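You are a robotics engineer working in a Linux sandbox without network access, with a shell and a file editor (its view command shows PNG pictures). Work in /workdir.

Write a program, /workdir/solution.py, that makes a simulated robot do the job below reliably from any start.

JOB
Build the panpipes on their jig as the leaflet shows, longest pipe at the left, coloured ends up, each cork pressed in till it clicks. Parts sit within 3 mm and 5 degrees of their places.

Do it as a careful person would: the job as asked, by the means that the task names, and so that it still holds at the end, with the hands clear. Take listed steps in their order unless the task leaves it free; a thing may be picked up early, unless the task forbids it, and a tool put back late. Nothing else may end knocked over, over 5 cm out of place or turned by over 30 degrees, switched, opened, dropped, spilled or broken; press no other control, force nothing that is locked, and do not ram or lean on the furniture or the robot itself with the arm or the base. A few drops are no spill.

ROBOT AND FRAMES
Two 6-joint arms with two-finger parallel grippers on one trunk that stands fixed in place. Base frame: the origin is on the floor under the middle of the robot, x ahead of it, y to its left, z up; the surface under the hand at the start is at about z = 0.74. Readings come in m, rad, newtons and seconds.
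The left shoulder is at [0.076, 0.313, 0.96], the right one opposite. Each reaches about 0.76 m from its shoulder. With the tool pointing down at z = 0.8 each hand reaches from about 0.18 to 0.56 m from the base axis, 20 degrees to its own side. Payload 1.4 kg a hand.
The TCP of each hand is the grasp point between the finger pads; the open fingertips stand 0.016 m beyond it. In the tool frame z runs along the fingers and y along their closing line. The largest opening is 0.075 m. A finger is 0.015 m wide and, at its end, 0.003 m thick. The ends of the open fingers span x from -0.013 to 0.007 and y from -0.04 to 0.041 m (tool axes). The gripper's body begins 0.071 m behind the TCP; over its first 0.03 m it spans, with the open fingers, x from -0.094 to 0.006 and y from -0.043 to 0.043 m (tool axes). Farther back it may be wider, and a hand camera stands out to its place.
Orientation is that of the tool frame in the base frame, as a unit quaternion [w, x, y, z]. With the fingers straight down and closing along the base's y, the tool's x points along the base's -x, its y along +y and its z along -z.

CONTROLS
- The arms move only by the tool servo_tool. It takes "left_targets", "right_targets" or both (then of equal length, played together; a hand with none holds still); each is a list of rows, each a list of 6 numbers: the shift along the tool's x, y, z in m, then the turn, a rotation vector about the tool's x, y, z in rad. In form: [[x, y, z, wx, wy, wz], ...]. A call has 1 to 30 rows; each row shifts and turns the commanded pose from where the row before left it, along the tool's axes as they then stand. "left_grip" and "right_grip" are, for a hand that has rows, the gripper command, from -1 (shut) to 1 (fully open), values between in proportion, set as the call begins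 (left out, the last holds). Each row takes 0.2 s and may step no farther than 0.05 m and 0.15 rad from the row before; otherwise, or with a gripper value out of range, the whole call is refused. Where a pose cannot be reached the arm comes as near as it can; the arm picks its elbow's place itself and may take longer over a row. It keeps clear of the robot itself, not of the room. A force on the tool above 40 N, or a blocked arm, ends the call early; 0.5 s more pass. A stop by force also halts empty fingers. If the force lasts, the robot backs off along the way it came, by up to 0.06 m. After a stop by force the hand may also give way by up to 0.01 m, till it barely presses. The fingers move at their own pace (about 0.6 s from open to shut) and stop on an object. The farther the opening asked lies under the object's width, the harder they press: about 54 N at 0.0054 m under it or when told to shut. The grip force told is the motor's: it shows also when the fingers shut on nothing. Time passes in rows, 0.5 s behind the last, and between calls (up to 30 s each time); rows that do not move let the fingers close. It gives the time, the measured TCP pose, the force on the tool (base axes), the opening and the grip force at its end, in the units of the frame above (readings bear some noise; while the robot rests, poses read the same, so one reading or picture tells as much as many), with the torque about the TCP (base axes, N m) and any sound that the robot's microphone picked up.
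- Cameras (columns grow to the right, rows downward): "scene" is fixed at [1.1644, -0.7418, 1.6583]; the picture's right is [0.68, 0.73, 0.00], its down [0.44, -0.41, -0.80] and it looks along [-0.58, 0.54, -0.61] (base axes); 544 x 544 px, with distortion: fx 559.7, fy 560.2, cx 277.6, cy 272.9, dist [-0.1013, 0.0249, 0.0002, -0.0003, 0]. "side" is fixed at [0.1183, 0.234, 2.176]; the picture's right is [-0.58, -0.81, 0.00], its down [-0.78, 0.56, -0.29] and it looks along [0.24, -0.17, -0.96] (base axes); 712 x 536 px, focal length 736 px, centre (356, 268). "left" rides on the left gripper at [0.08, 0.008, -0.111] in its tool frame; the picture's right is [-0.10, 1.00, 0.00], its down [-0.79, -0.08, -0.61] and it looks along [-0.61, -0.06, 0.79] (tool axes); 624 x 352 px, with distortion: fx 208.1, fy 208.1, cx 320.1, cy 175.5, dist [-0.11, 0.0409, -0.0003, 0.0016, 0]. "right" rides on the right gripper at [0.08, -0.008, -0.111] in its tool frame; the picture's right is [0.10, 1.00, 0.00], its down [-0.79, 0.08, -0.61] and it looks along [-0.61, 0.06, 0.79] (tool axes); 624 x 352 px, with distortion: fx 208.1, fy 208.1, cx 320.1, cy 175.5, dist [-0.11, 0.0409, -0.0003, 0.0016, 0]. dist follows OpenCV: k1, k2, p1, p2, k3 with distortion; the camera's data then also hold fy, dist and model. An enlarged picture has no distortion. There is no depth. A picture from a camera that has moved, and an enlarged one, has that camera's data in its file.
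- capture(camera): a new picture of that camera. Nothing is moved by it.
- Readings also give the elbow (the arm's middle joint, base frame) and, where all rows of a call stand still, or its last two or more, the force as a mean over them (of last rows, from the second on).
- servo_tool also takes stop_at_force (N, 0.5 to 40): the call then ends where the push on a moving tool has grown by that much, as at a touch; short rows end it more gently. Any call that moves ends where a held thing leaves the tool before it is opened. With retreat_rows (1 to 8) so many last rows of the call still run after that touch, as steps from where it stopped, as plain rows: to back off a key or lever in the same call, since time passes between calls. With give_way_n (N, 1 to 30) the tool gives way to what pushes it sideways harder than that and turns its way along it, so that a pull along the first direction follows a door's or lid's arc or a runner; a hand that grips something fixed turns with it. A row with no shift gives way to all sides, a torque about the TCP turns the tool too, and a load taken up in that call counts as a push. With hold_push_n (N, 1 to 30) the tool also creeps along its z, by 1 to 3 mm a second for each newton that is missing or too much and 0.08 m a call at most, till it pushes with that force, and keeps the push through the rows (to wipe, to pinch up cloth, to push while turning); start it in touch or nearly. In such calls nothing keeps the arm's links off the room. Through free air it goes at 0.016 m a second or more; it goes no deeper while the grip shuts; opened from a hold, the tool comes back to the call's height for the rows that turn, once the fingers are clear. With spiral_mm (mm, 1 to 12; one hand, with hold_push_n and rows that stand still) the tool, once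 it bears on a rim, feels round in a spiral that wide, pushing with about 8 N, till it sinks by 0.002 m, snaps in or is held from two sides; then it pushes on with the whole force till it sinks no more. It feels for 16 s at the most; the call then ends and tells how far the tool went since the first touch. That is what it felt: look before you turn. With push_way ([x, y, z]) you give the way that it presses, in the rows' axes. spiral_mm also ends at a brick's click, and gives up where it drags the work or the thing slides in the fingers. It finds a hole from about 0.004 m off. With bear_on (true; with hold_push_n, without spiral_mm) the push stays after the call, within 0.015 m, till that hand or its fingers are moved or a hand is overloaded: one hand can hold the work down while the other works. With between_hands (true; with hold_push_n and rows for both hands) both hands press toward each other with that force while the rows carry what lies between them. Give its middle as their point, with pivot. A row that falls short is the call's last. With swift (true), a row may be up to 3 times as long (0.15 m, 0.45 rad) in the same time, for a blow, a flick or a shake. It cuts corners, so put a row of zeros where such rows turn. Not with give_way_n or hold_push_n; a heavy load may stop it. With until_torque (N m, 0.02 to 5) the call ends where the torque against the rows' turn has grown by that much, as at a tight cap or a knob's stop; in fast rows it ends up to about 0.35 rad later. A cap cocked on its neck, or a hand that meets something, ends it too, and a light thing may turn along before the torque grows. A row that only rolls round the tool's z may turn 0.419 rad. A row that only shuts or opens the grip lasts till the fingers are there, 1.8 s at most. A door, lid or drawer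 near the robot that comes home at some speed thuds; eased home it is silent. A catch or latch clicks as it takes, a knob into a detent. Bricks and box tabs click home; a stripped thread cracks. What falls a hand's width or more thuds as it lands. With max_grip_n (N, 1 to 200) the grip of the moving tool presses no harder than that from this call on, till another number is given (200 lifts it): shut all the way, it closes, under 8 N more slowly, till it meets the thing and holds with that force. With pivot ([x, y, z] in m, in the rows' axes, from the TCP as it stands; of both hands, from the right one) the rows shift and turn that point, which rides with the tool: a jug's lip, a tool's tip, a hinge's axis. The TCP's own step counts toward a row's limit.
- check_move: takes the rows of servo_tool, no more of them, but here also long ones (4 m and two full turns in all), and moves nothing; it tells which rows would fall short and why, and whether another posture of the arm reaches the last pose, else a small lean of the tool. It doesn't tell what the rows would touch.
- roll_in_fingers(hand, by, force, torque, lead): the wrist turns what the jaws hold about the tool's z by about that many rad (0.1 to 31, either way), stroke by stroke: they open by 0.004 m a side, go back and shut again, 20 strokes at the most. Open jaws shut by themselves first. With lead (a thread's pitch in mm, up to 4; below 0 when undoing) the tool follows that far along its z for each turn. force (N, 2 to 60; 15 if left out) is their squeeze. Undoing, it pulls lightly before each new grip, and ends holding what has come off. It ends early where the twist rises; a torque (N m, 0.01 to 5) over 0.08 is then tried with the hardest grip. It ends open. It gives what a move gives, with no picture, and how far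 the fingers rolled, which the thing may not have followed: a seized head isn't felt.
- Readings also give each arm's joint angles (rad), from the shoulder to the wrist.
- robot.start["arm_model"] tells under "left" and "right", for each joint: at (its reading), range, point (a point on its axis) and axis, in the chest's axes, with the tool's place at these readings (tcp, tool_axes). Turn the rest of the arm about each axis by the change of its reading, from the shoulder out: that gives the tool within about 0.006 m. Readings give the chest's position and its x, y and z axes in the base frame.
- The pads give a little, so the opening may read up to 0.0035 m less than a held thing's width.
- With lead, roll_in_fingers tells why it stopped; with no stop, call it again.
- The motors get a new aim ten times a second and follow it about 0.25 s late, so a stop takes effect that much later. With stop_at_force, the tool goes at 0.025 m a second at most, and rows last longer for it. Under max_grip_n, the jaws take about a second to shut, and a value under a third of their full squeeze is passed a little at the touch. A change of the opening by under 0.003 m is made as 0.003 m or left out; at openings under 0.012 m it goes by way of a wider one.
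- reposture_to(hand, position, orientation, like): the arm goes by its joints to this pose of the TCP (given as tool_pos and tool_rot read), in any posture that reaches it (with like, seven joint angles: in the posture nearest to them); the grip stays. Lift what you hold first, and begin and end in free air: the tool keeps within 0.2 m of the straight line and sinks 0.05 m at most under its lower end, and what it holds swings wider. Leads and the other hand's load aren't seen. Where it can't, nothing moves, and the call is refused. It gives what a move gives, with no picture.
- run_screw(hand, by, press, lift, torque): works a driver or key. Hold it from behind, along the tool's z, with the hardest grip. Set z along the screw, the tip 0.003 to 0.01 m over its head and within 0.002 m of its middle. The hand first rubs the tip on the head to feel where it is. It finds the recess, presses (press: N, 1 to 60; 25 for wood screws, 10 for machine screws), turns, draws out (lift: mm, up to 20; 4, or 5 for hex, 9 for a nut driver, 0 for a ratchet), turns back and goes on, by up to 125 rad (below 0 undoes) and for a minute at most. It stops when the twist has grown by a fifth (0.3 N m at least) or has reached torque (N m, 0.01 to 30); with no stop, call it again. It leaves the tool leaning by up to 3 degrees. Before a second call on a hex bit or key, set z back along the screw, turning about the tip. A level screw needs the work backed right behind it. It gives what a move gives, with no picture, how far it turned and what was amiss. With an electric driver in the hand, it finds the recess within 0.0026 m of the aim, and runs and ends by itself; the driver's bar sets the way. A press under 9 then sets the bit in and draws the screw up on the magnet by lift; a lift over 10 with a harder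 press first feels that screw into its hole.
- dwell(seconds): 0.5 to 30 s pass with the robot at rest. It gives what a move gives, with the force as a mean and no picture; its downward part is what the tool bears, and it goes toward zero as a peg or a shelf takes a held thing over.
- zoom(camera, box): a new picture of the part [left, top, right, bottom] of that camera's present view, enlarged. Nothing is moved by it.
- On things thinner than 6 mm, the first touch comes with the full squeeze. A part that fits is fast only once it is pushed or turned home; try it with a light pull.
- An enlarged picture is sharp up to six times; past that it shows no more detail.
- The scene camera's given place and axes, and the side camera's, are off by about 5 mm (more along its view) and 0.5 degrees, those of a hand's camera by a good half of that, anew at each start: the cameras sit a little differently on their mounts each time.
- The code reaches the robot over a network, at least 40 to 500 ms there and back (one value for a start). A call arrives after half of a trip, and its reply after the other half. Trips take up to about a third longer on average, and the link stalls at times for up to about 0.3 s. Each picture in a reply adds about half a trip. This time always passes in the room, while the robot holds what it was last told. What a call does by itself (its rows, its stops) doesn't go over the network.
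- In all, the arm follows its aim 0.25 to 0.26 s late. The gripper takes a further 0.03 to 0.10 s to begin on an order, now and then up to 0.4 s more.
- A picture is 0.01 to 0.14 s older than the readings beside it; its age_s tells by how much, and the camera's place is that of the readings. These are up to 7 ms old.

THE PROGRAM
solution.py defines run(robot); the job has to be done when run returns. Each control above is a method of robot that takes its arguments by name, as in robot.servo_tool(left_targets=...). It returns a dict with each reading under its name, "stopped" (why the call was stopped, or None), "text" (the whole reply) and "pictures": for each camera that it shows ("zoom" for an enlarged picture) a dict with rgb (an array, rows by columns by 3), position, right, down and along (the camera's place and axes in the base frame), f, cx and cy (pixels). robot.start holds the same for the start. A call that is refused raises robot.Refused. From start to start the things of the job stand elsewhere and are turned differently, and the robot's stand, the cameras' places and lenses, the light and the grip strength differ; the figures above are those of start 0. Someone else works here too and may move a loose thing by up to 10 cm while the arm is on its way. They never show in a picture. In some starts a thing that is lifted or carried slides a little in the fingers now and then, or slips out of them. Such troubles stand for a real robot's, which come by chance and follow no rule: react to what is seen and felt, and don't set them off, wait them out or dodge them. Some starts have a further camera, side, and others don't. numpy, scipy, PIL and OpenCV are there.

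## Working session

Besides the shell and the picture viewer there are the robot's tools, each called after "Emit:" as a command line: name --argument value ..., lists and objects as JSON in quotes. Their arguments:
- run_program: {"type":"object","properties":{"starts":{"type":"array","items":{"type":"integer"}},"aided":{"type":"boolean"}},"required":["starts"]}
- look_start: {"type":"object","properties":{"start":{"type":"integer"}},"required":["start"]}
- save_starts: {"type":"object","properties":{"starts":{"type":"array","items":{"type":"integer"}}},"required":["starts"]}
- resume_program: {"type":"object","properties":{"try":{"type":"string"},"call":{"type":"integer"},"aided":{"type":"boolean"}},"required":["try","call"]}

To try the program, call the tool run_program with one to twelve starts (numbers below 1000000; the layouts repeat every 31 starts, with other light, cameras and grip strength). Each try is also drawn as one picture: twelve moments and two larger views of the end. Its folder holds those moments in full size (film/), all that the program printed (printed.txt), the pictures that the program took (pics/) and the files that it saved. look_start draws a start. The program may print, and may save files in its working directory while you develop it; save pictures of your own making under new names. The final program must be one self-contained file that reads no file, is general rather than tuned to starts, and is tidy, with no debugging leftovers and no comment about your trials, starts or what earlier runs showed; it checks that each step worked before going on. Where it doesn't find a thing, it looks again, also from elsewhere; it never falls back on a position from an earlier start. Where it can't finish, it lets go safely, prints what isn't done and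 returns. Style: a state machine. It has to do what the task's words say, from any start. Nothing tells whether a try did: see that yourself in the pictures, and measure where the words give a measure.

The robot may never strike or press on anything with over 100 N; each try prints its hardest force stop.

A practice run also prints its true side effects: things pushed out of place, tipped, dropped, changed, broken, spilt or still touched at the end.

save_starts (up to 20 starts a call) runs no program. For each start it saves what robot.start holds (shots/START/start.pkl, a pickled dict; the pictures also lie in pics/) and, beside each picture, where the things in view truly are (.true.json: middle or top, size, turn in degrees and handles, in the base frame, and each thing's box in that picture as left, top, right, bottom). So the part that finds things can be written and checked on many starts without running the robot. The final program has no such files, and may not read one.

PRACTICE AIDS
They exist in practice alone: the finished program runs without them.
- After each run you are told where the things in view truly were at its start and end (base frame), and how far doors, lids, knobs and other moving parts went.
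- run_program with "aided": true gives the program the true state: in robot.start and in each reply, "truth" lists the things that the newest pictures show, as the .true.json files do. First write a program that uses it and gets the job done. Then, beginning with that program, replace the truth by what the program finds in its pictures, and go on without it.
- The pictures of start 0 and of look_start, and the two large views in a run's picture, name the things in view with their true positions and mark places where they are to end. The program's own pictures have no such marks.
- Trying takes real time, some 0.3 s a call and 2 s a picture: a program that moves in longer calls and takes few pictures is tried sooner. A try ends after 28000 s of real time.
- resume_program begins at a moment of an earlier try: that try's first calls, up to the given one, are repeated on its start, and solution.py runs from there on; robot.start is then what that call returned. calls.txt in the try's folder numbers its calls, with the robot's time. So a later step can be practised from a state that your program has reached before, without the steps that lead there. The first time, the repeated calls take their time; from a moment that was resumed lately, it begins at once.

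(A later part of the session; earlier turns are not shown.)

```bash
cd /workdir && cat src/40_vision.py src/50_belief.py
```

```text
# ---------------------------------------------------------------- pictures and edge fitting

CLEAR_EDGE, ENOUGH_SEEN, OVERLAP = 0.035, 15, 0.006


class View:
    """A picture with its camera; blinds() gives the robot's own bodies as (shape, pose).

    A view with a frame takes its pose from what is believed about that frame.
    """

    def __init__(self, picture, frame=None, blinds=list):
        self.rgb = np.asarray(picture["rgb"])
        axes = np.array([picture["right"], picture["down"], picture["along"]], float).T
        self.pose = pose(Rotation.from_matrix(axes).as_matrix(), picture["position"])
        self.f, self.fy = picture["f"], picture.get("fy", picture["f"])
        self.centre = np.array([picture["cx"], picture["cy"]]) - 0.5
        self.lens = picture.get("dist")
        self.size = np.array(self.rgb.shape[1::-1])
        self.frame, self.blinds = frame, blinds
        self._cache = {}

    def update(self):
        self.pose = self.frame.pose
        return self

    def _cached(self, key, make):
        if key not in self._cache:
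            self._cache[key] = make()
        return self._cache[key]

    def to_pixels(self, local):
        """Pixels of points given in the camera's frame."""
        depth = np.maximum(local[..., 2], 1e-3)
        x, y = local[..., 0] / depth, local[..., 1] / depth
        if self.lens is not None:
            k1, k2, p1, p2, k3 = self.lens
            r2 = np.minimum(x * x + y * y, 4.0)
            gain = 1 + r2 * (k1 + r2 * (k2 + r2 * k3))
            x, y = (x * gain + 2 * p1 * x * y + p2 * (r2 + 2 * x * x),
                    y * gain + 2 * p2 * x * y + p1 * (r2 + 2 * y * y))
        return np.stack([x * self.f, y * self.fy], -1) + self.centre

    def project(self, points):
        return self.to_pixels(apply(inv(self.pose), points))

    def inside(self, pixels, border=3):
        return ((pixels > border) & (pixels < self.size - 1 - border)).all(-1)

    def covered(self, points, others=()):
        """Which points the robot or one of the other bodies hides."""
        eye = self.pose[:3, 3]
        return hidden(points, eye, self.blinds(), 1.2 * MM) | hidden(points, eye, others, -0.2 * MM)

    def tinted(self, tint):
        """Per pixel: how strongly it has the tint."""
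        def make():
            logs = np.log(cv2.GaussianBlur(self.rgb.astype(np.float32), (0, 0), 0.8) + 12)
            return logs @ np.float32(tint)
        return self._cached(("tinted", tint), make)

    def stands_out(self, tint):
        """Per pixel, from 0 to 1: how far it stands out from the table by the tint."""
        def make():
            image = self.tinted(tint)
            return np.clip(image - ndimage.median_filter(image[::12, ::12], 17).repeat(12, 0).repeat(12, 1)
                           [:image.shape[0], :image.shape[1]] - 0.4, 0, 1)
        return self._cached(("stands out", tint), make)

    def gradients(self):
        """Gradients of brightness, yellowness and warmth, relative to the light round about."""
        def make():
            image = cv2.GaussianBlur(self.rgb.astype(np.float32), (0, 0), 0.6)
            light = cv2.GaussianBlur(image, (0, 0), 7) + 15
            mix = np.float32([[1 / 3, 1 / 3, 1 / 3], [-1.1, 2.2, -1.1], [0.6, 0, -0.6]])
            return [cv2.transform(cv2.Scharr(image, cv2.CV_32F, dx, 1 - dx) / (32 * light), mix) for dx in (1, 0)]
        return self._cached("gradients", make)

    def edge_strength(self, pixels, normals):
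        """How strongly an edge with the given normal shows at each pixel."""
        gx, gy = (sample(g, pixels) for g in self.gradients())
        nx, ny = normals[:, None, None, 0], normals[:, None, None, 1]
        across = ((gx * nx + gy * ny) ** 2).sum(-1)
        along = ((gx * ny - gy * nx) ** 2).sum(-1)
        return np.sqrt(across) * (across / (across + along + 1e-9)) ** 2

    def edge_maps(self, blur, tint):
        """How near each pixel is to a clear edge: 8 maps by its normal, then 16 for edges where the tint ends."""
        def spread_out(strength):
            disc = cv2.getStructuringElement(cv2.MORPH_ELLIPSE, (2 * blur + 1, 2 * blur + 1))
            near = cv2.GaussianBlur(cv2.dilate(strength, disc), (0, 0), 0.5 * blur + 0.3)
            return near - 0.7 * cv2.blur(near, (25, 25))

        def directed():
            gx, gy = (cv2.GaussianBlur(g, (0, 0), 0.6) for g in self.gradients())
            xx, xy, yy = (gx * gx).sum(-1), (gx * gy).sum(-1), (gy * gy).sum(-1)
            total = xx + yy + 1e-9
            clear = total / (total + CLEAR_EDGE ** 2)
            return [clear * ((c * c * xx + 2 * c * s * xy + s * s * yy) / total) ** 5 for c, s in COMPASS[:8]]

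        def make():
            plain = self._cached("directed", directed)
            maps = list(self._cached(("plain", blur), lambda: [spread_out(m) for m in plain]))
            if tint:
                image = cv2.GaussianBlur(self.tinted(tint), (0, 0), 0.8)
                fx, fy = (cv2.Scharr(image, cv2.CV_32F, dx, 1 - dx) / -9 for dx in (1, 0))
                maps += [spread_out(plain[k % 8] * np.clip(c * fx + s * fy, 0.15, 1)) for k, (c, s) in enumerate(COMPASS)]
            return np.array(maps)
        return self._cached(("maps", blur, tint), make)


COMPASS = np.float32([(np.cos(a), np.sin(a)) for a in np.arange(16) * np.pi / 8])


def sample(image, pixels):
    return cv2.remap(image, pixels.astype(np.float32), None, cv2.INTER_LINEAR, borderMode=cv2.BORDER_REPLICATE)


class Outline:
    """The visible edge samples of a shape in one view, with their pixel motion per step of its pose."""

    def __init__(self, view, shape, T, others=(), border=3, limit=900):
        eye = view.pose[:3, 3]
        points, tangents, outward, weights, keep = shape.outline(apply(inv(T), eye))
        keep = np.flatnonzero(keep & view.inside(view.project(apply(T, points)), border))
        keep = keep[np.linspace(0, len(keep) - 1, min(len(keep), limit)).astype(int)]
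        self.in_frame = float(weights[keep].sum())
        keep = keep[~hidden(apply(T, points[keep]), eye, [(shape, T)], -0.25 * MM)]
        keep = keep[~view.covered(apply(T, points[keep]), others)]
        self.view, self.tint, self.index, self.points = view, shape.tint, keep, points[keep]
        world = apply(T, self.points)
        self.pixels = view.project(world)
        moves = np.stack([view.project(world + 1e-5 * axis) - self.pixels for axis in T[:3, :3].T], -1) / 1e-5
        along, out = ((moves @ v[keep][..., None])[..., 0] for v in (tangents, outward))
        normals = unit(along[:, ::-1] * [1, -1])
        self.normals = normals * np.where((normals * out).sum(1) < 0, -1, 1)[:, None]
        scale = view.f / np.linalg.norm(world - eye, axis=1)
        self.weights = weights[keep] * np.minimum(1, 1.5 * np.linalg.norm(along, axis=1) / scale)
        self.moves = np.concatenate([moves, np.cross(self.points[:, None], moves)], -1)
        self.slopes = (self.normals[:, None] @ self.moves)[:, 0]
        self.rim = outward[keep].any(1)
        self.signed = self.rim & (shape.tint is not None)
        if self.signed.any():
            beside = apply(T, self.points + 0.7 * MM * outward[keep])
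            alike = [(shape, T)] + [(s, X) for s, X in others if s.tint == shape.tint]
            backed = hidden(beside + 0.2 * unit(beside - eye), eye, alike) & (shape.edges[keep, 13] != PAINTED)
            self.signed &= ~backed
            self.weights = self.weights * np.where(backed, 0.5, 1)

    def peaks(self, reach):
        """Offsets along each normal, and the strength of the edge crests found there."""
        offsets = np.arange(-reach - 2, reach + 2.1, 0.5)
        pixels = self.pixels[:, None] + offsets[:, None] * self.normals[:, None]
        tracks = [pixels + k * self.normals[:, None, ::-1] * [1, -1] for k in (-1.2, 0, 1.2)]
        strength = sum(self.view.edge_strength(track, self.normals) for track in tracks) / 3
        before, here, after = strength[:, 2:-6], strength[:, 4:-4], strength[:, 6:-2]
        crest = (here > strength[:, 3:-5]) & (here >= strength[:, 5:-3])
        fine = np.clip(0.5 * (before - after) / np.minimum(before - 2 * here + after, -1e-9), -0.5, 0.5)
        clear = crest * here ** 2 / (here ** 2 + CLEAR_EDGE ** 2)
        if self.tint:
            tint = sum(sample(self.view.tinted(self.tint), track) for track in tracks) / 3
            clear = clear * np.where(self.signed[:, None], np.clip(1.3 * (tint[:, :-8] - tint[:, 8:]), 0.15, 1), 1)
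        return offsets[4:-4] + fine, clear

    def rate(self, pixels, blur):
        """For trial positions (trials, samples, 2) of the samples: the weighted sum of their nearness to edges."""
        at = (pixels + 0.5).astype(int)
        compass = np.round(np.arctan2(self.normals[:, 1], self.normals[:, 0]) * 8 / np.pi).astype(int)
        x, y = (np.clip(at[..., k], 0, self.view.size[k] - 1) for k in (0, 1))
        near = self.view.edge_maps(blur, self.tint)[np.where(self.signed, 8 + compass % 16, compass % 8), y, x]
        return (near * (x == at[..., 0]) * (y == at[..., 1])) @ self.weights


class Fit:
    """A fitted pose, its covariance, the share of the outline found on edges, and how much was in view."""

    def __init__(self, T, cov, share=0.0, seen=0.0):
        self.pose, self.cov, self.share, self.seen = T, cov, share, seen
        self.merit = share * seen / (seen + 8)
        self.accepted = False

    def __bool__(self):
        return self.accepted

    def reaches(self, share):
        return bool(self.share >= share and self.seen >= ENOUGH_SEEN)


def match_edges(offsets, strength, expected, width):
    """Soft choice among the crests on each normal: (offset, confidence)."""
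    votes = strength * np.exp(-0.5 * ((offsets - expected[:, None]) / width) ** 2)
    total = votes.sum(1)
    return (votes * offsets).sum(1) / (total + 1e-9), total / (total + 0.2)


def refine(shape, T, views, cov, others=(), anchor=None, widths=(2.5, 1.5, 0.9)):
    """Pull a shape's outline onto the nearest edges; cov is the uncertainty of the pose anchor.

    A seventh unknown lets the whole outline swell or shrink a little, as blur and shading make it do.
    """
    anchor = T if anchor is None else anchor
    stiffness = np.linalg.inv(linalg.block_diag(cov, 0.4 ** 2))
    for width in widths:
        outlines = [o for o in (Outline(v, shape, T, others) for v in views) if len(o.index)]
        if sum(len(o.index) for o in outlines) < 8:
            return Fit(anchor, cov)
        offsets, strength = (np.vstack(x) for x in zip(*[o.peaks(int(3 * width) + 1) for o in outlines]))
        slopes = np.vstack([np.c_[o.slopes, o.rim] for o in outlines])
        weights = np.concatenate([o.weights for o in outlines])
        trust = weights * min(0.5, 40 / weights.sum()) / (0.6 * width) ** 2
        drift, step = np.r_[to_step(inv(anchor) @ T), 0], np.zeros(7)
        for _ in range(8):
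            found, sure = match_edges(offsets, strength, slopes @ step, width)
            information = slopes.T @ (slopes * (trust * sure)[:, None]) + stiffness
            step = np.linalg.solve(information, slopes.T @ (trust * sure * found) - stiffness @ drift)
        T = T @ to_pose(step[:6])
    on_edge = (strength * np.exp(-0.5 * (offsets - (slopes @ step)[:, None]) ** 2)).max(1)
    share = float(weights @ np.minimum(1, on_edge * 1.5) / weights.sum())
    return Fit(T, np.linalg.inv(information)[:6, :6], share, float(weights.sum()))


def best_apart(places, values, count, apart):
    """Indices of the highest values whose places lie apart from each other."""
    chosen = []
    for k in np.argsort(-values)[:3000]:
        if not chosen or np.linalg.norm(places[chosen] - places[k], axis=1).min() > apart:
            chosen.append(k)
            if len(chosen) == count:
                break
    return np.array(chosen, int)


def search(shape, T, views, cov, others=(), tries=3):
    """Find a shape anywhere within the uncertainty cov of its pose T, then refine it."""
    rng = np.random.default_rng(0)
    outlines = [o for o in (Outline(v, shape, T, others, border=-25, limit=260) for v in views) if len(o.index)]
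    if sum(len(o.index) for o in outlines) < 8:
        return Fit(T, cov)
    root = np.linalg.cholesky(cov)
    motion = np.vstack([o.slopes for o in outlines]) @ root
    pixels, axes = np.linalg.eigh(motion.T @ motion / len(motion))
    pixels, root = np.sqrt(np.maximum(pixels, 1e-6)), root @ axes

    def score(samples, blur):
        steps = samples @ root.T
        total = sum(o.rate(o.pixels + np.tensordot(steps, o.moves, (1, 2)), blur) for o in outlines)
        return total / sum(o.weights.sum() for o in outlines) - 0.002 * (samples ** 2).sum(1)

    samples = rng.normal(size=(int(np.clip(np.prod(1 + pixels / 1.5) * 6, 100, 8000)), 6)) * 1.15
    samples[0] = 0
    samples = samples[best_apart(samples * pixels, score(samples, 3), min(24, len(samples) // 20), 3.0)]
    for blur, stride in ((3, 4.0), (3, 3.0), (3, 2.0), (1, 1.5), (1, 1.0), (1, 0.6)):
        moved = samples[:, None] + rng.normal(size=(len(samples), 60, 6)) * np.minimum(0.6, stride / pixels)
        moved[:, 0] = samples
        values = score(moved.reshape(-1, 6), blur).reshape(len(samples), -1)
        samples, values = moved[np.arange(len(samples)), values.argmax(1)], values.max(1)
    fits = [refine(shape, T @ to_pose(root @ samples[k]), views, cov, others, anchor=T)
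            for k in best_apart(samples * pixels, values, tries, 2.0)
            if values[k] >= values.max() - 0.2 * abs(values.max())]
    return max(fits, key=lambda fit: fit.share)


def sweep(shape, stances, views, region, step, count, others=(), tile=0.1):
    """The likeliest poses of a shape that rests in one of the stances, anywhere in a region (x0, x1, y0, y1)."""
    x, y = np.meshgrid(np.arange(region[0], region[1], step), np.arange(region[2], region[3], step))
    grid = np.c_[x.ravel(), y.ravel(), np.zeros(x.size)]
    tiles = np.floor((grid[:, :2] - grid[0, :2]) / tile) @ (1, 1000)
    core = shape.balls[np.linspace(0, len(shape.balls) - 1, min(len(shape.balls), 9)).astype(int), :3]
    shown = [unexplained(v, shape.tint, others) for v in views] if shape.tint else []
    found = []
    for stance in stances:
        colour = np.zeros(len(grid))
        for view, image in zip(views, shown):
            colour += sample(image, view.project(grid[:, None] + apply(stance, core))).mean(1) / len(views)
        likely = colour > max(0.2, np.sort(colour)[-min(len(colour), 150 * count)]) if shown else colour == 0
        for key in np.unique(tiles[likely]):
            index = np.flatnonzero(likely & (tiles == key))
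            middle = grid[index].mean(0)
            total, weight = 0.0, 1e-9
            for view in views:
                o = Outline(view, shape, shift(middle) @ stance, others, limit=110)
                total = total + o.rate(view.project(grid[index, None] + apply(stance, o.points)), 3)
                weight += o.weights.sum() + 0.15 * o.in_frame + 2
            values = total / weight + 0.2 * colour[index]
            found += [(values[k], shift(grid[index[k]]) @ stance) for k in np.argsort(-values)[:25]]
    if not found:
        return []
    values, poses = (np.array(column) for column in zip(*found))
    middles = apply(poses, (shape.low + shape.high)[None] / 2)[:, 0]
    return list(poses[best_apart(middles, values - (gaps_to(shape, poses, others) < -OVERLAP), count, 3 * step)])


def unexplained(view, tint, others):
    """Where the view shows the tint, apart from where the known bodies of that tint are."""
    image = view.stands_out(tint).copy()
    for shape, T in others:
        if shape.tint == tint or shape.tint is None and tint == YELLOW:
            for centre, half, radius in zip(shape.solids[:, :3], shape.solids[:, 3:6], shape.solids[:, 6]):
                if shape.tint or radius or shape is not BLOCK:
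                    corners = centre + (half + [radius, radius, 0]) * list(itertools.product((-1, 1), repeat=3))
                    pixels = np.clip(view.project(apply(T, corners)), -5000, 5000).astype(np.int32)
                    cv2.fillConvexPoly(image, cv2.convexHull(pixels), 0.0)
    return image


# ---------------------------------------------------------------- what is believed about the world

class Frame:
    """An estimated pose, given in its parent's frame."""

    def __init__(self, parent=None, local=None):
        self.parent, self.local, self.index = parent, local, None

    @property
    def pose(self):
        return self.parent.pose @ self.local if self.parent else self.local

    def slopes(self):
        return np.eye(6)

    def correct(self, change):
        self.local = self.local @ to_pose(change)


class Chain(Frame):
    """An arm's joints. Their true angles differ from the read ones by an offset and by sag under weight.

    The first joint bears no weight; in place of sag it has backlash.
    """

    DOUBT = np.diag(np.r_[1.0, 1.0, 1.0, 2.5, 2.5, 2.0, 0.1, 0.2, 0.3, 0.7, 0.7, 0.0] + 0.01) ** 2 * DEG ** 2
    BACKLASH, BACKLASH_DOUBT = 0.13 * DEG, np.diag(np.eye(12)[6] * 0.06 * DEG) ** 2
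    MASSES = ((1, (0, 0, 0.13), 1.4), (2, (0.12, 0, 0.05), 1.0), (3, (0.07, 0, 0.04), 0.45),
              (4, (0.03, 0, 0), 0.4), (5, (0.08, 0, 0), 0.75))

    def __init__(self, hand, T):
        super().__init__()
        self.hand, self.errors = hand, np.zeros(12)
        self.read_q = joint_angles(hand, T)[0]
        self.read(T)

    def loads(self, q):
        """The torque of the arm's weight on each joint."""
        frames = link_poses(self.hand, q)
        return np.array([sum(np.cross(apply(frames[i], at) - frames[j][:3, 3], -9.81 * mass * EZ)
                             for i, at, mass in self.MASSES if i >= j) @ (frames[j][:3, :3] @ JOINT_AXES[j])
                         for j in range(6)])

    def bias(self, q):
        return self.errors[:6] + self.errors[6:] * self.loads(q)

    def read(self, T, swings=()):
        """Take in a reading; swings are the angles that the first joint went through on the way."""
        q = joint_angles(self.hand, T)[0]
        for step in np.diff(np.r_[self.read_q[0], swings, q[0]]):
            self.errors[6] = np.clip(self.errors[6] - step, -self.BACKLASH, self.BACKLASH)
        self.read_q, self.levers = q, self.loads(q) + np.eye(6)[0]
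        self.correct(np.zeros(12))

    def slopes(self):
        axes = np.array([adjoint(inv(self.local) @ F)[:, 3:] @ axis for F, axis in zip(self.frames, JOINT_AXES)]).T
        return np.hstack([axes, axes * self.levers])

    def correct(self, change):
        self.errors += change
        self.q = self.read_q + self.errors[:6] + self.errors[6:] * self.levers
        self.frames = link_poses(self.hand, self.q)
        self.local = self.frames[6]


class Belief:
    """The joint uncertainty of all frames: a Kalman filter over their small errors."""

    def __init__(self):
        self.cov, self.frames = np.zeros((0, 0)), []

    def restart(self, frame, cov):
        """Give a frame this uncertainty, independent of all else."""
        if frame.index is None:
            frame.index = slice(len(self.cov), len(self.cov) + len(cov))
            self.cov = np.pad(self.cov, (0, len(cov)))
            self.frames.append(frame)
        self.loosen(frame, cov, keep=0.0)

    def loosen(self, frame, cov, keep=1.0):
        """Add to a frame's uncertainty, after scaling its present errors by keep."""
        self.cov[frame.index] *= np.reshape(keep, (-1, 1))
        self.cov[:, frame.index] *= keep
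        self.cov[frame.index, frame.index] += cov

    def slopes(self, frame):
        result, carry = np.zeros((6, len(self.cov))), np.eye(6)
        while frame:
            result[:, frame.index] += carry @ frame.slopes()
            carry, frame = carry @ adjoint(inv(frame.local)), frame.parent
        return result

    def relation(self, frame, other):
        """How one frame's pose, as seen from another, depends on the errors; and its covariance."""
        slopes = self.slopes(frame) - adjoint(inv(frame.pose) @ other.pose) @ self.slopes(other)
        return slopes, slopes @ self.cov @ slopes.T

    def absorb(self, slopes, before, step, after):
        """Take in that a relation has moved by step, and that its covariance has shrunk from before to after."""
        gain = self.cov @ slopes.T @ np.linalg.inv(before)
        change = gain @ step
        self.cov -= gain @ (before - after) @ gain.T
        self.cov = (self.cov + self.cov.T) / 2
        for frame in self.frames:
            if frame.local is not None:
                frame.correct(change[frame.index])


class Thing(Frame):
    """Something on the table, with the stances in which it can rest there. It is known while it has a local pose."""

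    def __init__(self, name, shape, stances, step=0.005):
        super().__init__()
        self.name, self.shape, self.stances, self.step = name, shape, stances, step
        self.berth, self.last_seen = None, None

    @property
    def known(self):
        return self.local is not None and (not isinstance(self.parent, Thing) or self.parent.known)

    @property
    def middle(self):
        return apply(self.pose, (self.shape.low + self.shape.high) / 2)

    def corners(self):
        return apply(self.pose, self.shape.corners())
```

```bash
cd /workdir && cat src/60_planning.py src/70_control.py
```

```text
# ---------------------------------------------------------------- clearance and paths

FAR = 0.03
TRAVEL_MARGIN, CLUTTER_HEIGHT = 0.014, 0.018


class Space:
    """The free space of one arm, with its fingers gap mm apart and, maybe, a load (shape, pose in the tool)."""

    def __init__(self, hand, bias, bodies, gap, load=None):
        self.hand, self.bias = hand, bias
        self.bodies = [(shape, inv(T), apply(T, shape.corners())) for shape, T in bodies]
        on_tool = np.vstack([hand_shape(gap).balls, CAMERA_STALK.balls])
        own = len(on_tool)
        if load:
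            on_tool = np.vstack([on_tool, np.c_[apply(load[1], load[0].balls[:, :3]), load[0].balls[:, 3]]])
        slack = 0.035 * np.maximum(np.linalg.norm(on_tool[:, :3] - EZ * TIP * MM, axis=1) - 0.02, 0)
        slack[own:] *= 0.3
        self.groups = [(6, on_tool[:, :3])] + [(j, s.balls[:, :3]) for j, s in LINKS.items() if j > 1]
        self.radii = np.concatenate([on_tool[:, 3] + slack] + [s.balls[:, 3] + 0.008 for j, s in LINKS.items() if j > 1])

    def clearance(self, qs, floor=TABLE):
        """For each row of joint angles: the least distance from the floor and the bodies, up to FAR."""
        if len(qs) > 1000:
            return np.concatenate([self.clearance(rows, floor) for rows in np.array_split(qs, len(qs) // 500)])
        frames = link_poses(self.hand, qs)
        centres = np.concatenate([apply(frames[j], points) for j, points in self.groups], 1)
        gaps = centres[..., 2] - floor - self.radii
        x, y, z = np.moveaxis(centres, -1, 0).astype(np.float32)
        reach = np.float32(self.radii + FAR)
        for shape, back, corners in self.bodies:
            low, high = np.float32(corners.min(0)), np.float32(corners.max(0))
            rows, balls = np.nonzero((z < high[2] + reach) & (x > low[0] - reach) & (x < high[0] + reach)
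                                     & (y > low[1] - reach) & (y < high[1] + reach))
            if len(rows):
                distance = shape.distance(apply(back, centres[rows, balls])) - self.radii[balls]
                gaps[rows, balls] = np.minimum(gaps[rows, balls], distance)
        return np.minimum(gaps.min(1), FAR)

    def cost(self, poses, rises, wanted=0.004, least=0.0008):
        """How awkward each tool pose (..., 4, 4) is, with the way straight up from it; infinite where it can't be done."""
        lifted = np.repeat(poses.reshape(1, -1, 4, 4), len(rises), 0)
        lifted[..., 2, 3] += np.array(rises)[:, None]
        qs, room = joint_angles(self.hand, lifted, self.bias)
        room = room.min(0)
        cost = np.where((room > 2.5 * DEG) & (lifted[0, :, 2, 2] < 0.2), 3 * np.maximum(1 - room / (14 * DEG), 0) ** 2, np.inf)
        cost += 4 * np.maximum(np.abs(qs[0, :, 4]) - 55 * DEG, 0)
        free = np.full(len(cost), FAR)
        for level in qs:
            index = np.flatnonzero(np.isfinite(cost) & (free > least))
            if len(index):
                free[index] = np.minimum(free[index], self.clearance(level[index]))
        return np.where(free > least, cost + 4 * np.maximum(1 - free / wanted, 0) ** 2, np.inf).reshape(poses.shape[:-2])

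    def path(self, start, goal):
        """Joint-space corners of a free way from start to goal, or None. Near its ends it may pass closer."""
        ends, floor = np.array([start, goal]), TABLE + CLUTTER_HEIGHT
        end_points = link_poses(self.hand, ends)[6][:, :3, 3]
        end_free = self.clearance(ends, floor)

        def free_share(a, b):
            shares = np.linspace(0, 1, int(np.abs(b - a).max() / 0.02) + 2)[1:]
            qs = a + shares[:, None] * (b - a)
            away = np.linalg.norm(link_poses(self.hand, qs)[6][:, None, :3, 3] - end_points, axis=-1)
            needed = np.minimum((end_free - 0.001 + 0.15 * away).min(1), TRAVEL_MARGIN)
            blocked = np.flatnonzero(self.clearance(qs, floor) < needed)
            return 1.0 if not len(blocked) else 0.8 * shares[blocked[0]] - 0.8 * shares[0]

        corners = [start, goal] if free_share(start, goal) == 1 else self._grow_trees(start, goal, free_share)
        for _ in range(2 if corners and len(corners) > 2 else 0):
            dense = [a + (b - a) * t for a, b in zip(corners, corners[1:]) for t in (0, 1 / 3, 2 / 3)] + [corners[-1]]
            corners, k = [dense[0]], 0
            while k < len(dense) - 1:
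                k = next(j for j in range(len(dense) - 1, k, -1) if j == k + 1 or free_share(dense[k], dense[j]) == 1)
                corners.append(dense[k])
        return corners

    def _grow_trees(self, start, goal, free_share):
        trees = [[[start]], [[goal]]]
        low = np.minimum(JOINT_LOW + self.bias + 0.05, np.minimum(start, goal))
        high = np.maximum(JOINT_HIGH + self.bias - 0.05, np.maximum(start, goal))

        def grow(tree, target):
            branch = min(tree, key=lambda b: norm((b[-1] - target) * [1, 1, 0.8, 0.5, 0.4, 0.3]))
            share = free_share(branch[-1], target)
            if share > 0:
                tree.append(branch + [branch[-1] + share * (target - branch[-1])])
            return share

        for turn in range(800):
            mine, other = trees[turn % 2], trees[1 - turn % 2]
            upward = np.array([0, -0.5, 0.15, 0, 0, 0]) * RANDOM.random()
            target = start + (goal - start) * RANDOM.uniform(-0.1, 1.1, 6) + upward + RANDOM.normal(size=6) * (0.1 + turn / 800)
            if grow(mine, np.clip(target, low, high)) > 0 and grow(other, mine[-1][-1]) == 1:
                return trees[0][-1] + trees[1][-1][-2::-1]
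        return None


# ---------------------------------------------------------------- parts, their grips and their berths

TIP_CORNERS = np.array([[FINGER_FRONT, 0, TIP], [FINGER_BACK, 0, TIP]])
ROUND_TURNS, HALF_TURNS = spins(EZ, np.arange(36) * 10 * DEG), spins(EZ, [0, np.pi])
QUARTER = spins(EZ, np.pi / 2)
ON_SIDE = raised(spins(EY, -np.pi / 2), PIPE_RADIUS * MM)


def flat_stances(yaws, rest=np.eye(4)):
    return [flat_pose(0, 0, TABLE, yaw * DEG) @ rest for yaw in yaws]


def tip_grip(tilt, point, overlap, reach):
    """The tool's pose on a part: the fingertips go overlap mm below the point and reach mm beyond it."""
    R = tool_rotation(0, tilt * DEG)
    corners = TIP_CORNERS @ R.T
    side = 1 if tilt >= 0 else -1
    offset = [side * (reach - (side * corners[:, 0]).max()), 0, -overlap - corners[:, 2].min()]
    return pose(R, (np.array(point) + offset) * MM)


class Grips:
    """Grips of one width (mm): tool poses in the part's frame, by grip and by turn, with a price for each grip.

    A rough grip may twist the part: it will only do to move the part to a handier place.
    """

    def __init__(self, width, grips, turns, rough=False):
        poses, self.prices = (np.array(column) for column in zip(*grips))
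        self.width, self.turns, self.rough, self.holds = width, turns, rough, turns[None] @ poses[:, None]


class Part(Thing):
    """A thing to be built in, by the first kind of its grips."""

    def __init__(self, name, shape, stances, step, grips):
        super().__init__(name, shape, stances, step)
        self.grips, self.clicked = grips, False

    @property
    def placed(self):
        return self.berth is not None and self.berth.final


def new_band(name, shape):
    across = [(QUARTER @ tip_grip(tilt, (along, 0, 0), 5, 6), abs(along) / 80 + abs(tilt - 10) / 80)
              for along in (-79, -68, -45, -22, 0, 22, 45, 68, 79) for tilt in (-35, -25, -12, 0, 15, 25, 35, 43, 50)]
    end_wall = [(shift((0, (BAND_LENGTH - BAND_WALL) / 2 * e * MM, 0)) @ tip_grip(tilt, (0, 0, 0), -1.2, 6 + tilt / 24), 1.5)
                for e in (-1, 1) for tilt in (0, 20, 35, 45, 51)]
    side_wall = [(shift(((BAND_WIDTH - BAND_WALL) / 2 * e * MM, 0, 4 * MM)) @ spins(EY, e * lean * DEG) @ QUARTER
                  @ tip_grip(tilt, (along, 0, 0), 5, 6), 1.0 + lean / 15 + abs(along) / 150)
                 for e in (-1, 1) for lean in (0, 12, 22, 32) for along in (-62, 0, 62) for tilt in (-30, -15, 0, 20, 35, 48)]
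    return Part(name, shape, flat_stances(range(0, 180, 4), raised(np.eye(4), BAND_HEIGHT / 2 * MM)), 0.005,
                [Grips(BAND_WIDTH, across, HALF_TURNS), Grips(BAND_WALL, end_wall + side_wall, HALF_TURNS, rough=True)])


def new_pipe(k):
    length = PIPE_LENGTHS[k]
    top = [(tip_grip(tilt, (0, 0, length), overlap, 6.3), price + abs(tilt) / 90)
           for tilt in (-75, -60, -45, -30, -15, 0, 15, 30, 37, 45, 52, 60, 75) for overlap, price in ((13, 0.7), (20, 0.0))]
    stances = flat_stances(range(0, 360, 5), ON_SIDE @ raised(np.eye(4), -length / 2 * MM))
    return Part(f"pipe {k + 1}", PIPES[k], stances, 0.005, [Grips(2 * PIPE_RADIUS, top, ROUND_TURNS)])


def new_cork():
    def lying(middle, heading, tilt, reach=6):
        return raised(spins(EY, np.pi / 2), middle * MM) @ spins(EZ, heading * DEG) @ tip_grip(tilt, (0, 0, 0), 5.5, reach)

    head = [(tip_grip(tilt, (0, 0, CORK_HEAD), 11.5 - max(-tilt - 45, 0) / 10, 6.0), abs(tilt) / 90)
            for tilt in (-70, -60, -50, -45, -30, -15, 0, 15, 30, 45, 55, 65, 75, 90)]
    across = [(lying(CORK_HEAD / 2, heading, tilt), 0.3) for heading in (0, 180) for tilt in (-30, -15, 0, 15, 30, 45)]
    askew = [(lying(CORK_HEAD / 2 if abs(np.sin(heading * DEG)) < 0.4 else 2, heading, tilt, reach), 1.2 + abs(reach - 6) / 4)
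             for heading in range(0, 360, 15) for tilt in (-20, 0, 12, 24, 36, 48) for reach in (3, 6, 9)]
    return Part("cork", CORK, flat_stances(range(0, 360, 20), ON_SIDE), 0.003,
                [Grips(2 * PIPE_RADIUS, head, ROUND_TURNS), Grips(2 * PIPE_RADIUS, across, ROUND_TURNS),
                 Grips(25, askew, HALF_TURNS[:1], rough=True)])


Gate = collections.namedtuple("Gate", "height marks offset")


def gate(height, marks, offset=0):
    """A narrow place on the way down to a seat: there the marks have to be in line, offset along y (all in mm)."""
    return Gate(height * MM, np.array(marks) * MM, EY * offset * MM)


class Berth:
    """A seat for a part, on a base or on the table. The part comes down onto it from entry mm above, through gates."""

    def __init__(self, base, seat, entry=0.0, gates=(), final=False):
        self.base, self.seat, self.entry, self.gates, self.final = base, seat, entry * MM, gates, final

    @property
    def pose(self):
        return self.base.pose @ self.seat if self.base else self.seat

    @property
    def rises(self):
        return 0, self.entry / 2 + 0.005, self.entry + 0.018


def socket(base, place, depth, tip=0.0, final=False):
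    """The berth of a round part that goes depth mm onto a peg or into a hole; its tip lies that far under its origin."""
    return Berth(base, shift(np.array(place) * MM), depth, [gate(depth, [(0, 0, -tip)])], final)


def band_pocket(jig):
    ends = [(0, e * BAND_LENGTH / 2, -BAND_HEIGHT / 2) for e in (-1, 1)]
    return Berth(jig, raised(np.eye(4), (SEAT_TOP + BAND_HEIGHT / 2) * MM), PEG_TOP - SEAT_TOP, [gate(LIP_TOP - SEAT_TOP, ends)], True)


def strap_posts(jig):
    heights = [JIG_TOP + length - POST_TOP for length in PIPE_LENGTHS]
    gates = [gate(height, [(0, peg_offset(k), -BAND_HEIGHT / 2)], 2.5 * (k == 0)) for k, height in enumerate(heights)]
    return Berth(jig, raised(np.eye(4), (POST_TOP + BAND_HEIGHT / 2) * MM), heights[0], gates, True)


# ---------------------------------------------------------------- moving an arm

class Mishap(Exception):
    """A step did not go as planned."""


def read_pose(reply, hand):
    w, x, y, z = reply[f"{hand}_tool_rot"]
    return pose(Rotation.from_quat([x, y, z, w]).as_matrix(), reply[f"{hand}_tool_pos"])


class Arm:
    """One arm. Poses given to it are true ones: it allows for its joints' errors and for their lag.

    Its frames: the chain of joints, their play, the tool (with the noise of one reading) and the camera.
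    aim is the commanded pose, and lead tells for each joint how far the command has to be ahead of it.
    """

    PLAY, CREEP, NOISE, MOUNT = spread(0.7, 0.25), spread(0.08, 0.03), spread(0.17, 0.05), spread(3.0, 0.35)
    STIFFNESS = np.array([250.0, 300.0, 300.0, 20.0, 13.0, 13.0])
    STICTION = np.array([0, 0, 0, 0, 0.35, 0.35]) * DEG
    WIDEST, ROW_LIMITS = 75, (0.048, 0.145)

    def __init__(self, robot, hand, belief):
        self.robot, self.hand, self.belief = robot, hand, belief
        self.reply = robot.start
        self.read = self.aim = read_pose(robot.start, hand)
        self.lead = np.zeros(6)
        self.lens = View(robot.start["pictures"][hand])
        self.chain = Chain(hand, self.read)
        self.play = Frame(self.chain, np.eye(4))
        self.tool = Frame(self.play, np.eye(4))
        self.camera = Frame(self.tool, inv(self.read) @ self.lens.pose)
        for frame, cov in ((self.chain, Chain.DOUBT), (self.play, self.PLAY), (self.tool, self.NOISE), (self.camera, self.MOUNT)):
            belief.restart(frame, cov)
        self.load, self.clicks = None, 0

    @property
    def pose(self):
        return self.tool.pose

    @property
    def gap(self):
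        return int(round(self.reply[f"{self.hand}_finger_gap"] / MM))

    @property
    def force(self):
        return np.array(self.reply[f"{self.hand}_ft_force"], float)

    def bodies(self, fine=False):
        hand = hand_shape(self.gap) if fine else HAND_BULK
        return [(shape, self.chain.frames[j]) for j, shape in LINKS.items()] + [(hand, self.pose), (CAMERA_STALK, self.pose)]

    def take_reading(self, reply, swings=()):
        self.reply, read, before = reply, read_pose(reply, self.hand), self.chain.read_q
        if np.array_equal(read, self.read):
            return
        self.read = read
        self.chain.read(read, swings)
        moved = np.abs(self.chain.read_q - before)
        keep, keep_backlash = np.exp(-norm(moved) / 0.6), 0.85 * np.exp(-moved[0] / (4 * Chain.BACKLASH))
        self.belief.loosen(self.chain, (1 - keep_backlash ** 2) * Chain.BACKLASH_DOUBT, 1 - (1 - keep_backlash) * np.eye(12)[6])
        self.play.local, self.tool.local = to_pose(keep * to_step(self.play.local)), np.eye(4)
        self.belief.loosen(self.play, (1 - keep ** 2) * self.PLAY + self.CREEP, keep)
        self.belief.restart(self.tool, self.NOISE)

    def angles_for(self, T):
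        return joint_angles(self.hand, T @ inv(self.play.local))[0]

    def servo(self, aims, opening=None, **how):
        """Command a series of poses in one call; the opening is in mm."""
        if opening is not None:
            how[f"{self.hand}_grip"] = float(np.clip(2 * opening / self.WIDEST - 1, -1, 1))
        rows = [to_step(inv(a) @ b).tolist() for a, b in zip([self.aim] + aims, aims)]
        reply = self.robot.servo_tool(**{f"{self.hand}_targets": rows}, **how)
        swings = joint_angles(self.hand, np.array(aims))[0][:, 0] - self.lead[0]
        self.take_reading(reply, swings[np.abs(swings - swings[-1]) > 3 * Chain.BACKLASH])
        self.aim = link_poses(self.hand, self.chain.read_q + self.lead)[6] if reply["stopped"] else aims[-1]
        self.clicks += "click" in reply["text"]
        if reply["stopped"]:
            raise Mishap(f"the {self.hand} arm was stopped: {reply['stopped']}")

    def follow(self, qs, **how):
        """Go through rows of true joint angles, and come to rest."""
        motors = qs - np.array([self.chain.bias(q - self.chain.errors[:6]) for q in qs])
        swings = np.r_[[self.chain.q[0]] * 3, qs[:, 0]]
        motors[:, 0] += Chain.BACKLASH * np.clip((swings[3:] - swings[:-3]) / (0.1 * DEG), -1, 1)
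        aims = [self.aim]
        for aim in link_poses(self.hand, motors + self.lead)[6]:
            last, step = aims[-1], to_step(inv(aims[-1]) @ aim)
            count = int(max(norm(step[:3]) / self.ROW_LIMITS[0], norm(step[3:]) / self.ROW_LIMITS[1])) + 1
            aims += [blend(last, aim, (k + 1) / count) for k in range(count)]
        aims = aims[1:] + aims[-1:] * 2
        for chunk in np.array_split(np.array(aims), (len(aims) + 29) // 30):
            self.servo(list(chunk), **how)

    def trim(self, gain):
        """In free air: note how far the joints stay behind their aim."""
        gains = gain * np.where(self.STICTION > 0, 0.6, 1)
        self.lead += gains * (joint_angles(self.hand, self.aim)[0] - self.chain.read_q - self.lead)

    def line(self, T, stride=0.008, point=(0, 0, 0), **how):
        """Go straight to a pose, by at most stride in each row.

        A wrist joint that is nearly right would only stick and then jump: it stays, and the others bring the point home.
        """
        step = to_step(inv(self.pose) @ T)
        count = int(max(norm(step[:3]), 0.15 * norm(step[3:])) / stride) + 1
        qs = self.angles_for(np.array([blend(self.pose, T, (k + 1) / count) for k in range(count)]))
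        change = np.where(np.abs(self.chain.q - qs[-1]) < self.STICTION, self.chain.q - qs[-1], 0)
        slopes = point_slopes(link_poses(self.hand, qs[-1]), apply(T, point))
        shifts = np.array([[1, 0, 0, 0, 0, 0], [0, 1, 0, -1, 0, 0], [0, 0, 1, -1, 0, 0]])
        change -= np.linalg.lstsq((shifts @ slopes).T, change @ slopes, rcond=0.05)[0] @ shifts
        self.follow(qs + np.outer(np.arange(1, count + 1) / count, change), **how)

    def glide(self, T, within=1.0, stride=0.008, points=((0, 0, 0),), tries=3, **how):
        """Go straight through free air, and correct till points of the tool are within so many mm of their goals."""
        for _ in range(tries):
            far = norm(T[:3, 3] - self.pose[:3, 3]) > 0.01
            self.line(T, stride, np.mean(points, 0), **how)
            self.trim(0.6 if far else 0.35)
            if np.linalg.norm((apply(self.pose, points) - apply(T, points)) * (1, 1, 0.6), axis=1).max() < within * MM:
                break

    def travel(self, T, space, **how):
        """Go to a pose by a free way, slowly where it is narrow."""
        corners = space.path(self.chain.q, self.angles_for(T))
        if corners is None:
            raise Mishap(f"the {self.hand} arm finds no free way")
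        qs = np.vstack([np.linspace(a, b, int(np.abs(b - a).max() / 0.008) + 2)[:-1] for a, b in zip(corners, corners[1:])]
                       + [corners[-1]])
        tool = link_poses(self.hand, qs)[6]
        marks = apply(tool, np.array([[0, 0, 0.05], [0, 0, -0.1], [0.08, 0, -0.1], [-0.09, 0, -0.1]]))
        turns = np.linalg.norm(np.diff(tool[:, :3, :3], axis=0), axis=(1, 2)) / np.sqrt(2)
        lengths = np.maximum(np.linalg.norm(np.diff(marks, axis=0), axis=-1).max(1), 0.33 * turns) + 1e-7
        along = np.cumsum(lengths)
        speeds = np.clip(1.3 * space.clearance(qs[1:]), 0.008, 0.036)
        speeds[[0, -1]] = 0.008
        speeds = np.sqrt((speeds ** 2 + 0.016 * np.abs(along[:, None] - along)).min(1))
        times = np.r_[0, np.cumsum(lengths / speeds)]
        ticks = np.linspace(0, times[-1], int(times[-1]) + 2)[1:]
        self.follow(np.array([np.interp(ticks, times, column) for column in qs.T]).T, **how)
        self.trim(0.7)

    def bear_down(self, T, point, forces):
        """Hold a point of the tool over where the pose T has it and press down, harder and harder, till something clicks."""
        lead, clicks, start = self.lead, self.clicks, self.pose
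        wound = np.zeros(6)
        try:
            for force in forces:
                sunk = min(apply(self.pose, point)[2] - apply(T, point)[2], 0)
                qs = self.angles_for(raised(T, sunk))
                slopes = point_slopes(link_poses(self.hand, qs), apply(T, point))
                self.lead = lead + wound - force * slopes[:, 2] / self.STIFFNESS
                self.follow(qs[None])
                if self.clicks > clicks or self.force[2] > forces[-1]:
                    break
                wound += 0.6 * (self.angles_for(raised(T, apply(self.pose, point)[2] - apply(T, point)[2])) - self.chain.q)
        finally:
            self.lead = lead
        self.follow(self.angles_for(T)[None])
        self.line(start)
        return self.clicks > clicks

    def set_fingers(self, opening, **how):
        self.servo([self.aim], opening, **how)
        self.servo([self.aim] * 2)

    def fingertips(self):
        return apply(self.pose, np.array([(x, e * (self.gap / 2 + 3), z) for e in (-1, 1) for x, z in ((6, TIP), (-16, 2))]) * MM)

    def picture(self, points, margin, blinds):
        """A picture of the hand's camera, enlarged on the points."""
        local = apply(inv(self.camera.pose), points)
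        pixels, size = self.lens.to_pixels(local), self.lens.size
        pad = margin * self.lens.f / max(np.median(local[:, 2]), 0.05)
        low, high = np.clip(pixels.min(0) - pad, 0, size), np.clip(pixels.max(0) + pad, 0, size)
        half = np.clip(((high - low) / size).max(), 1 / 6, 0.98) * size / 2
        middle = np.clip((low + high) / 2, half, size - half)
        reply = self.robot.zoom(camera=self.hand, box=[int(v) for v in np.r_[middle - half, middle + half]])
        return View(reply["pictures"]["zoom"], self.camera, blinds).update()
```

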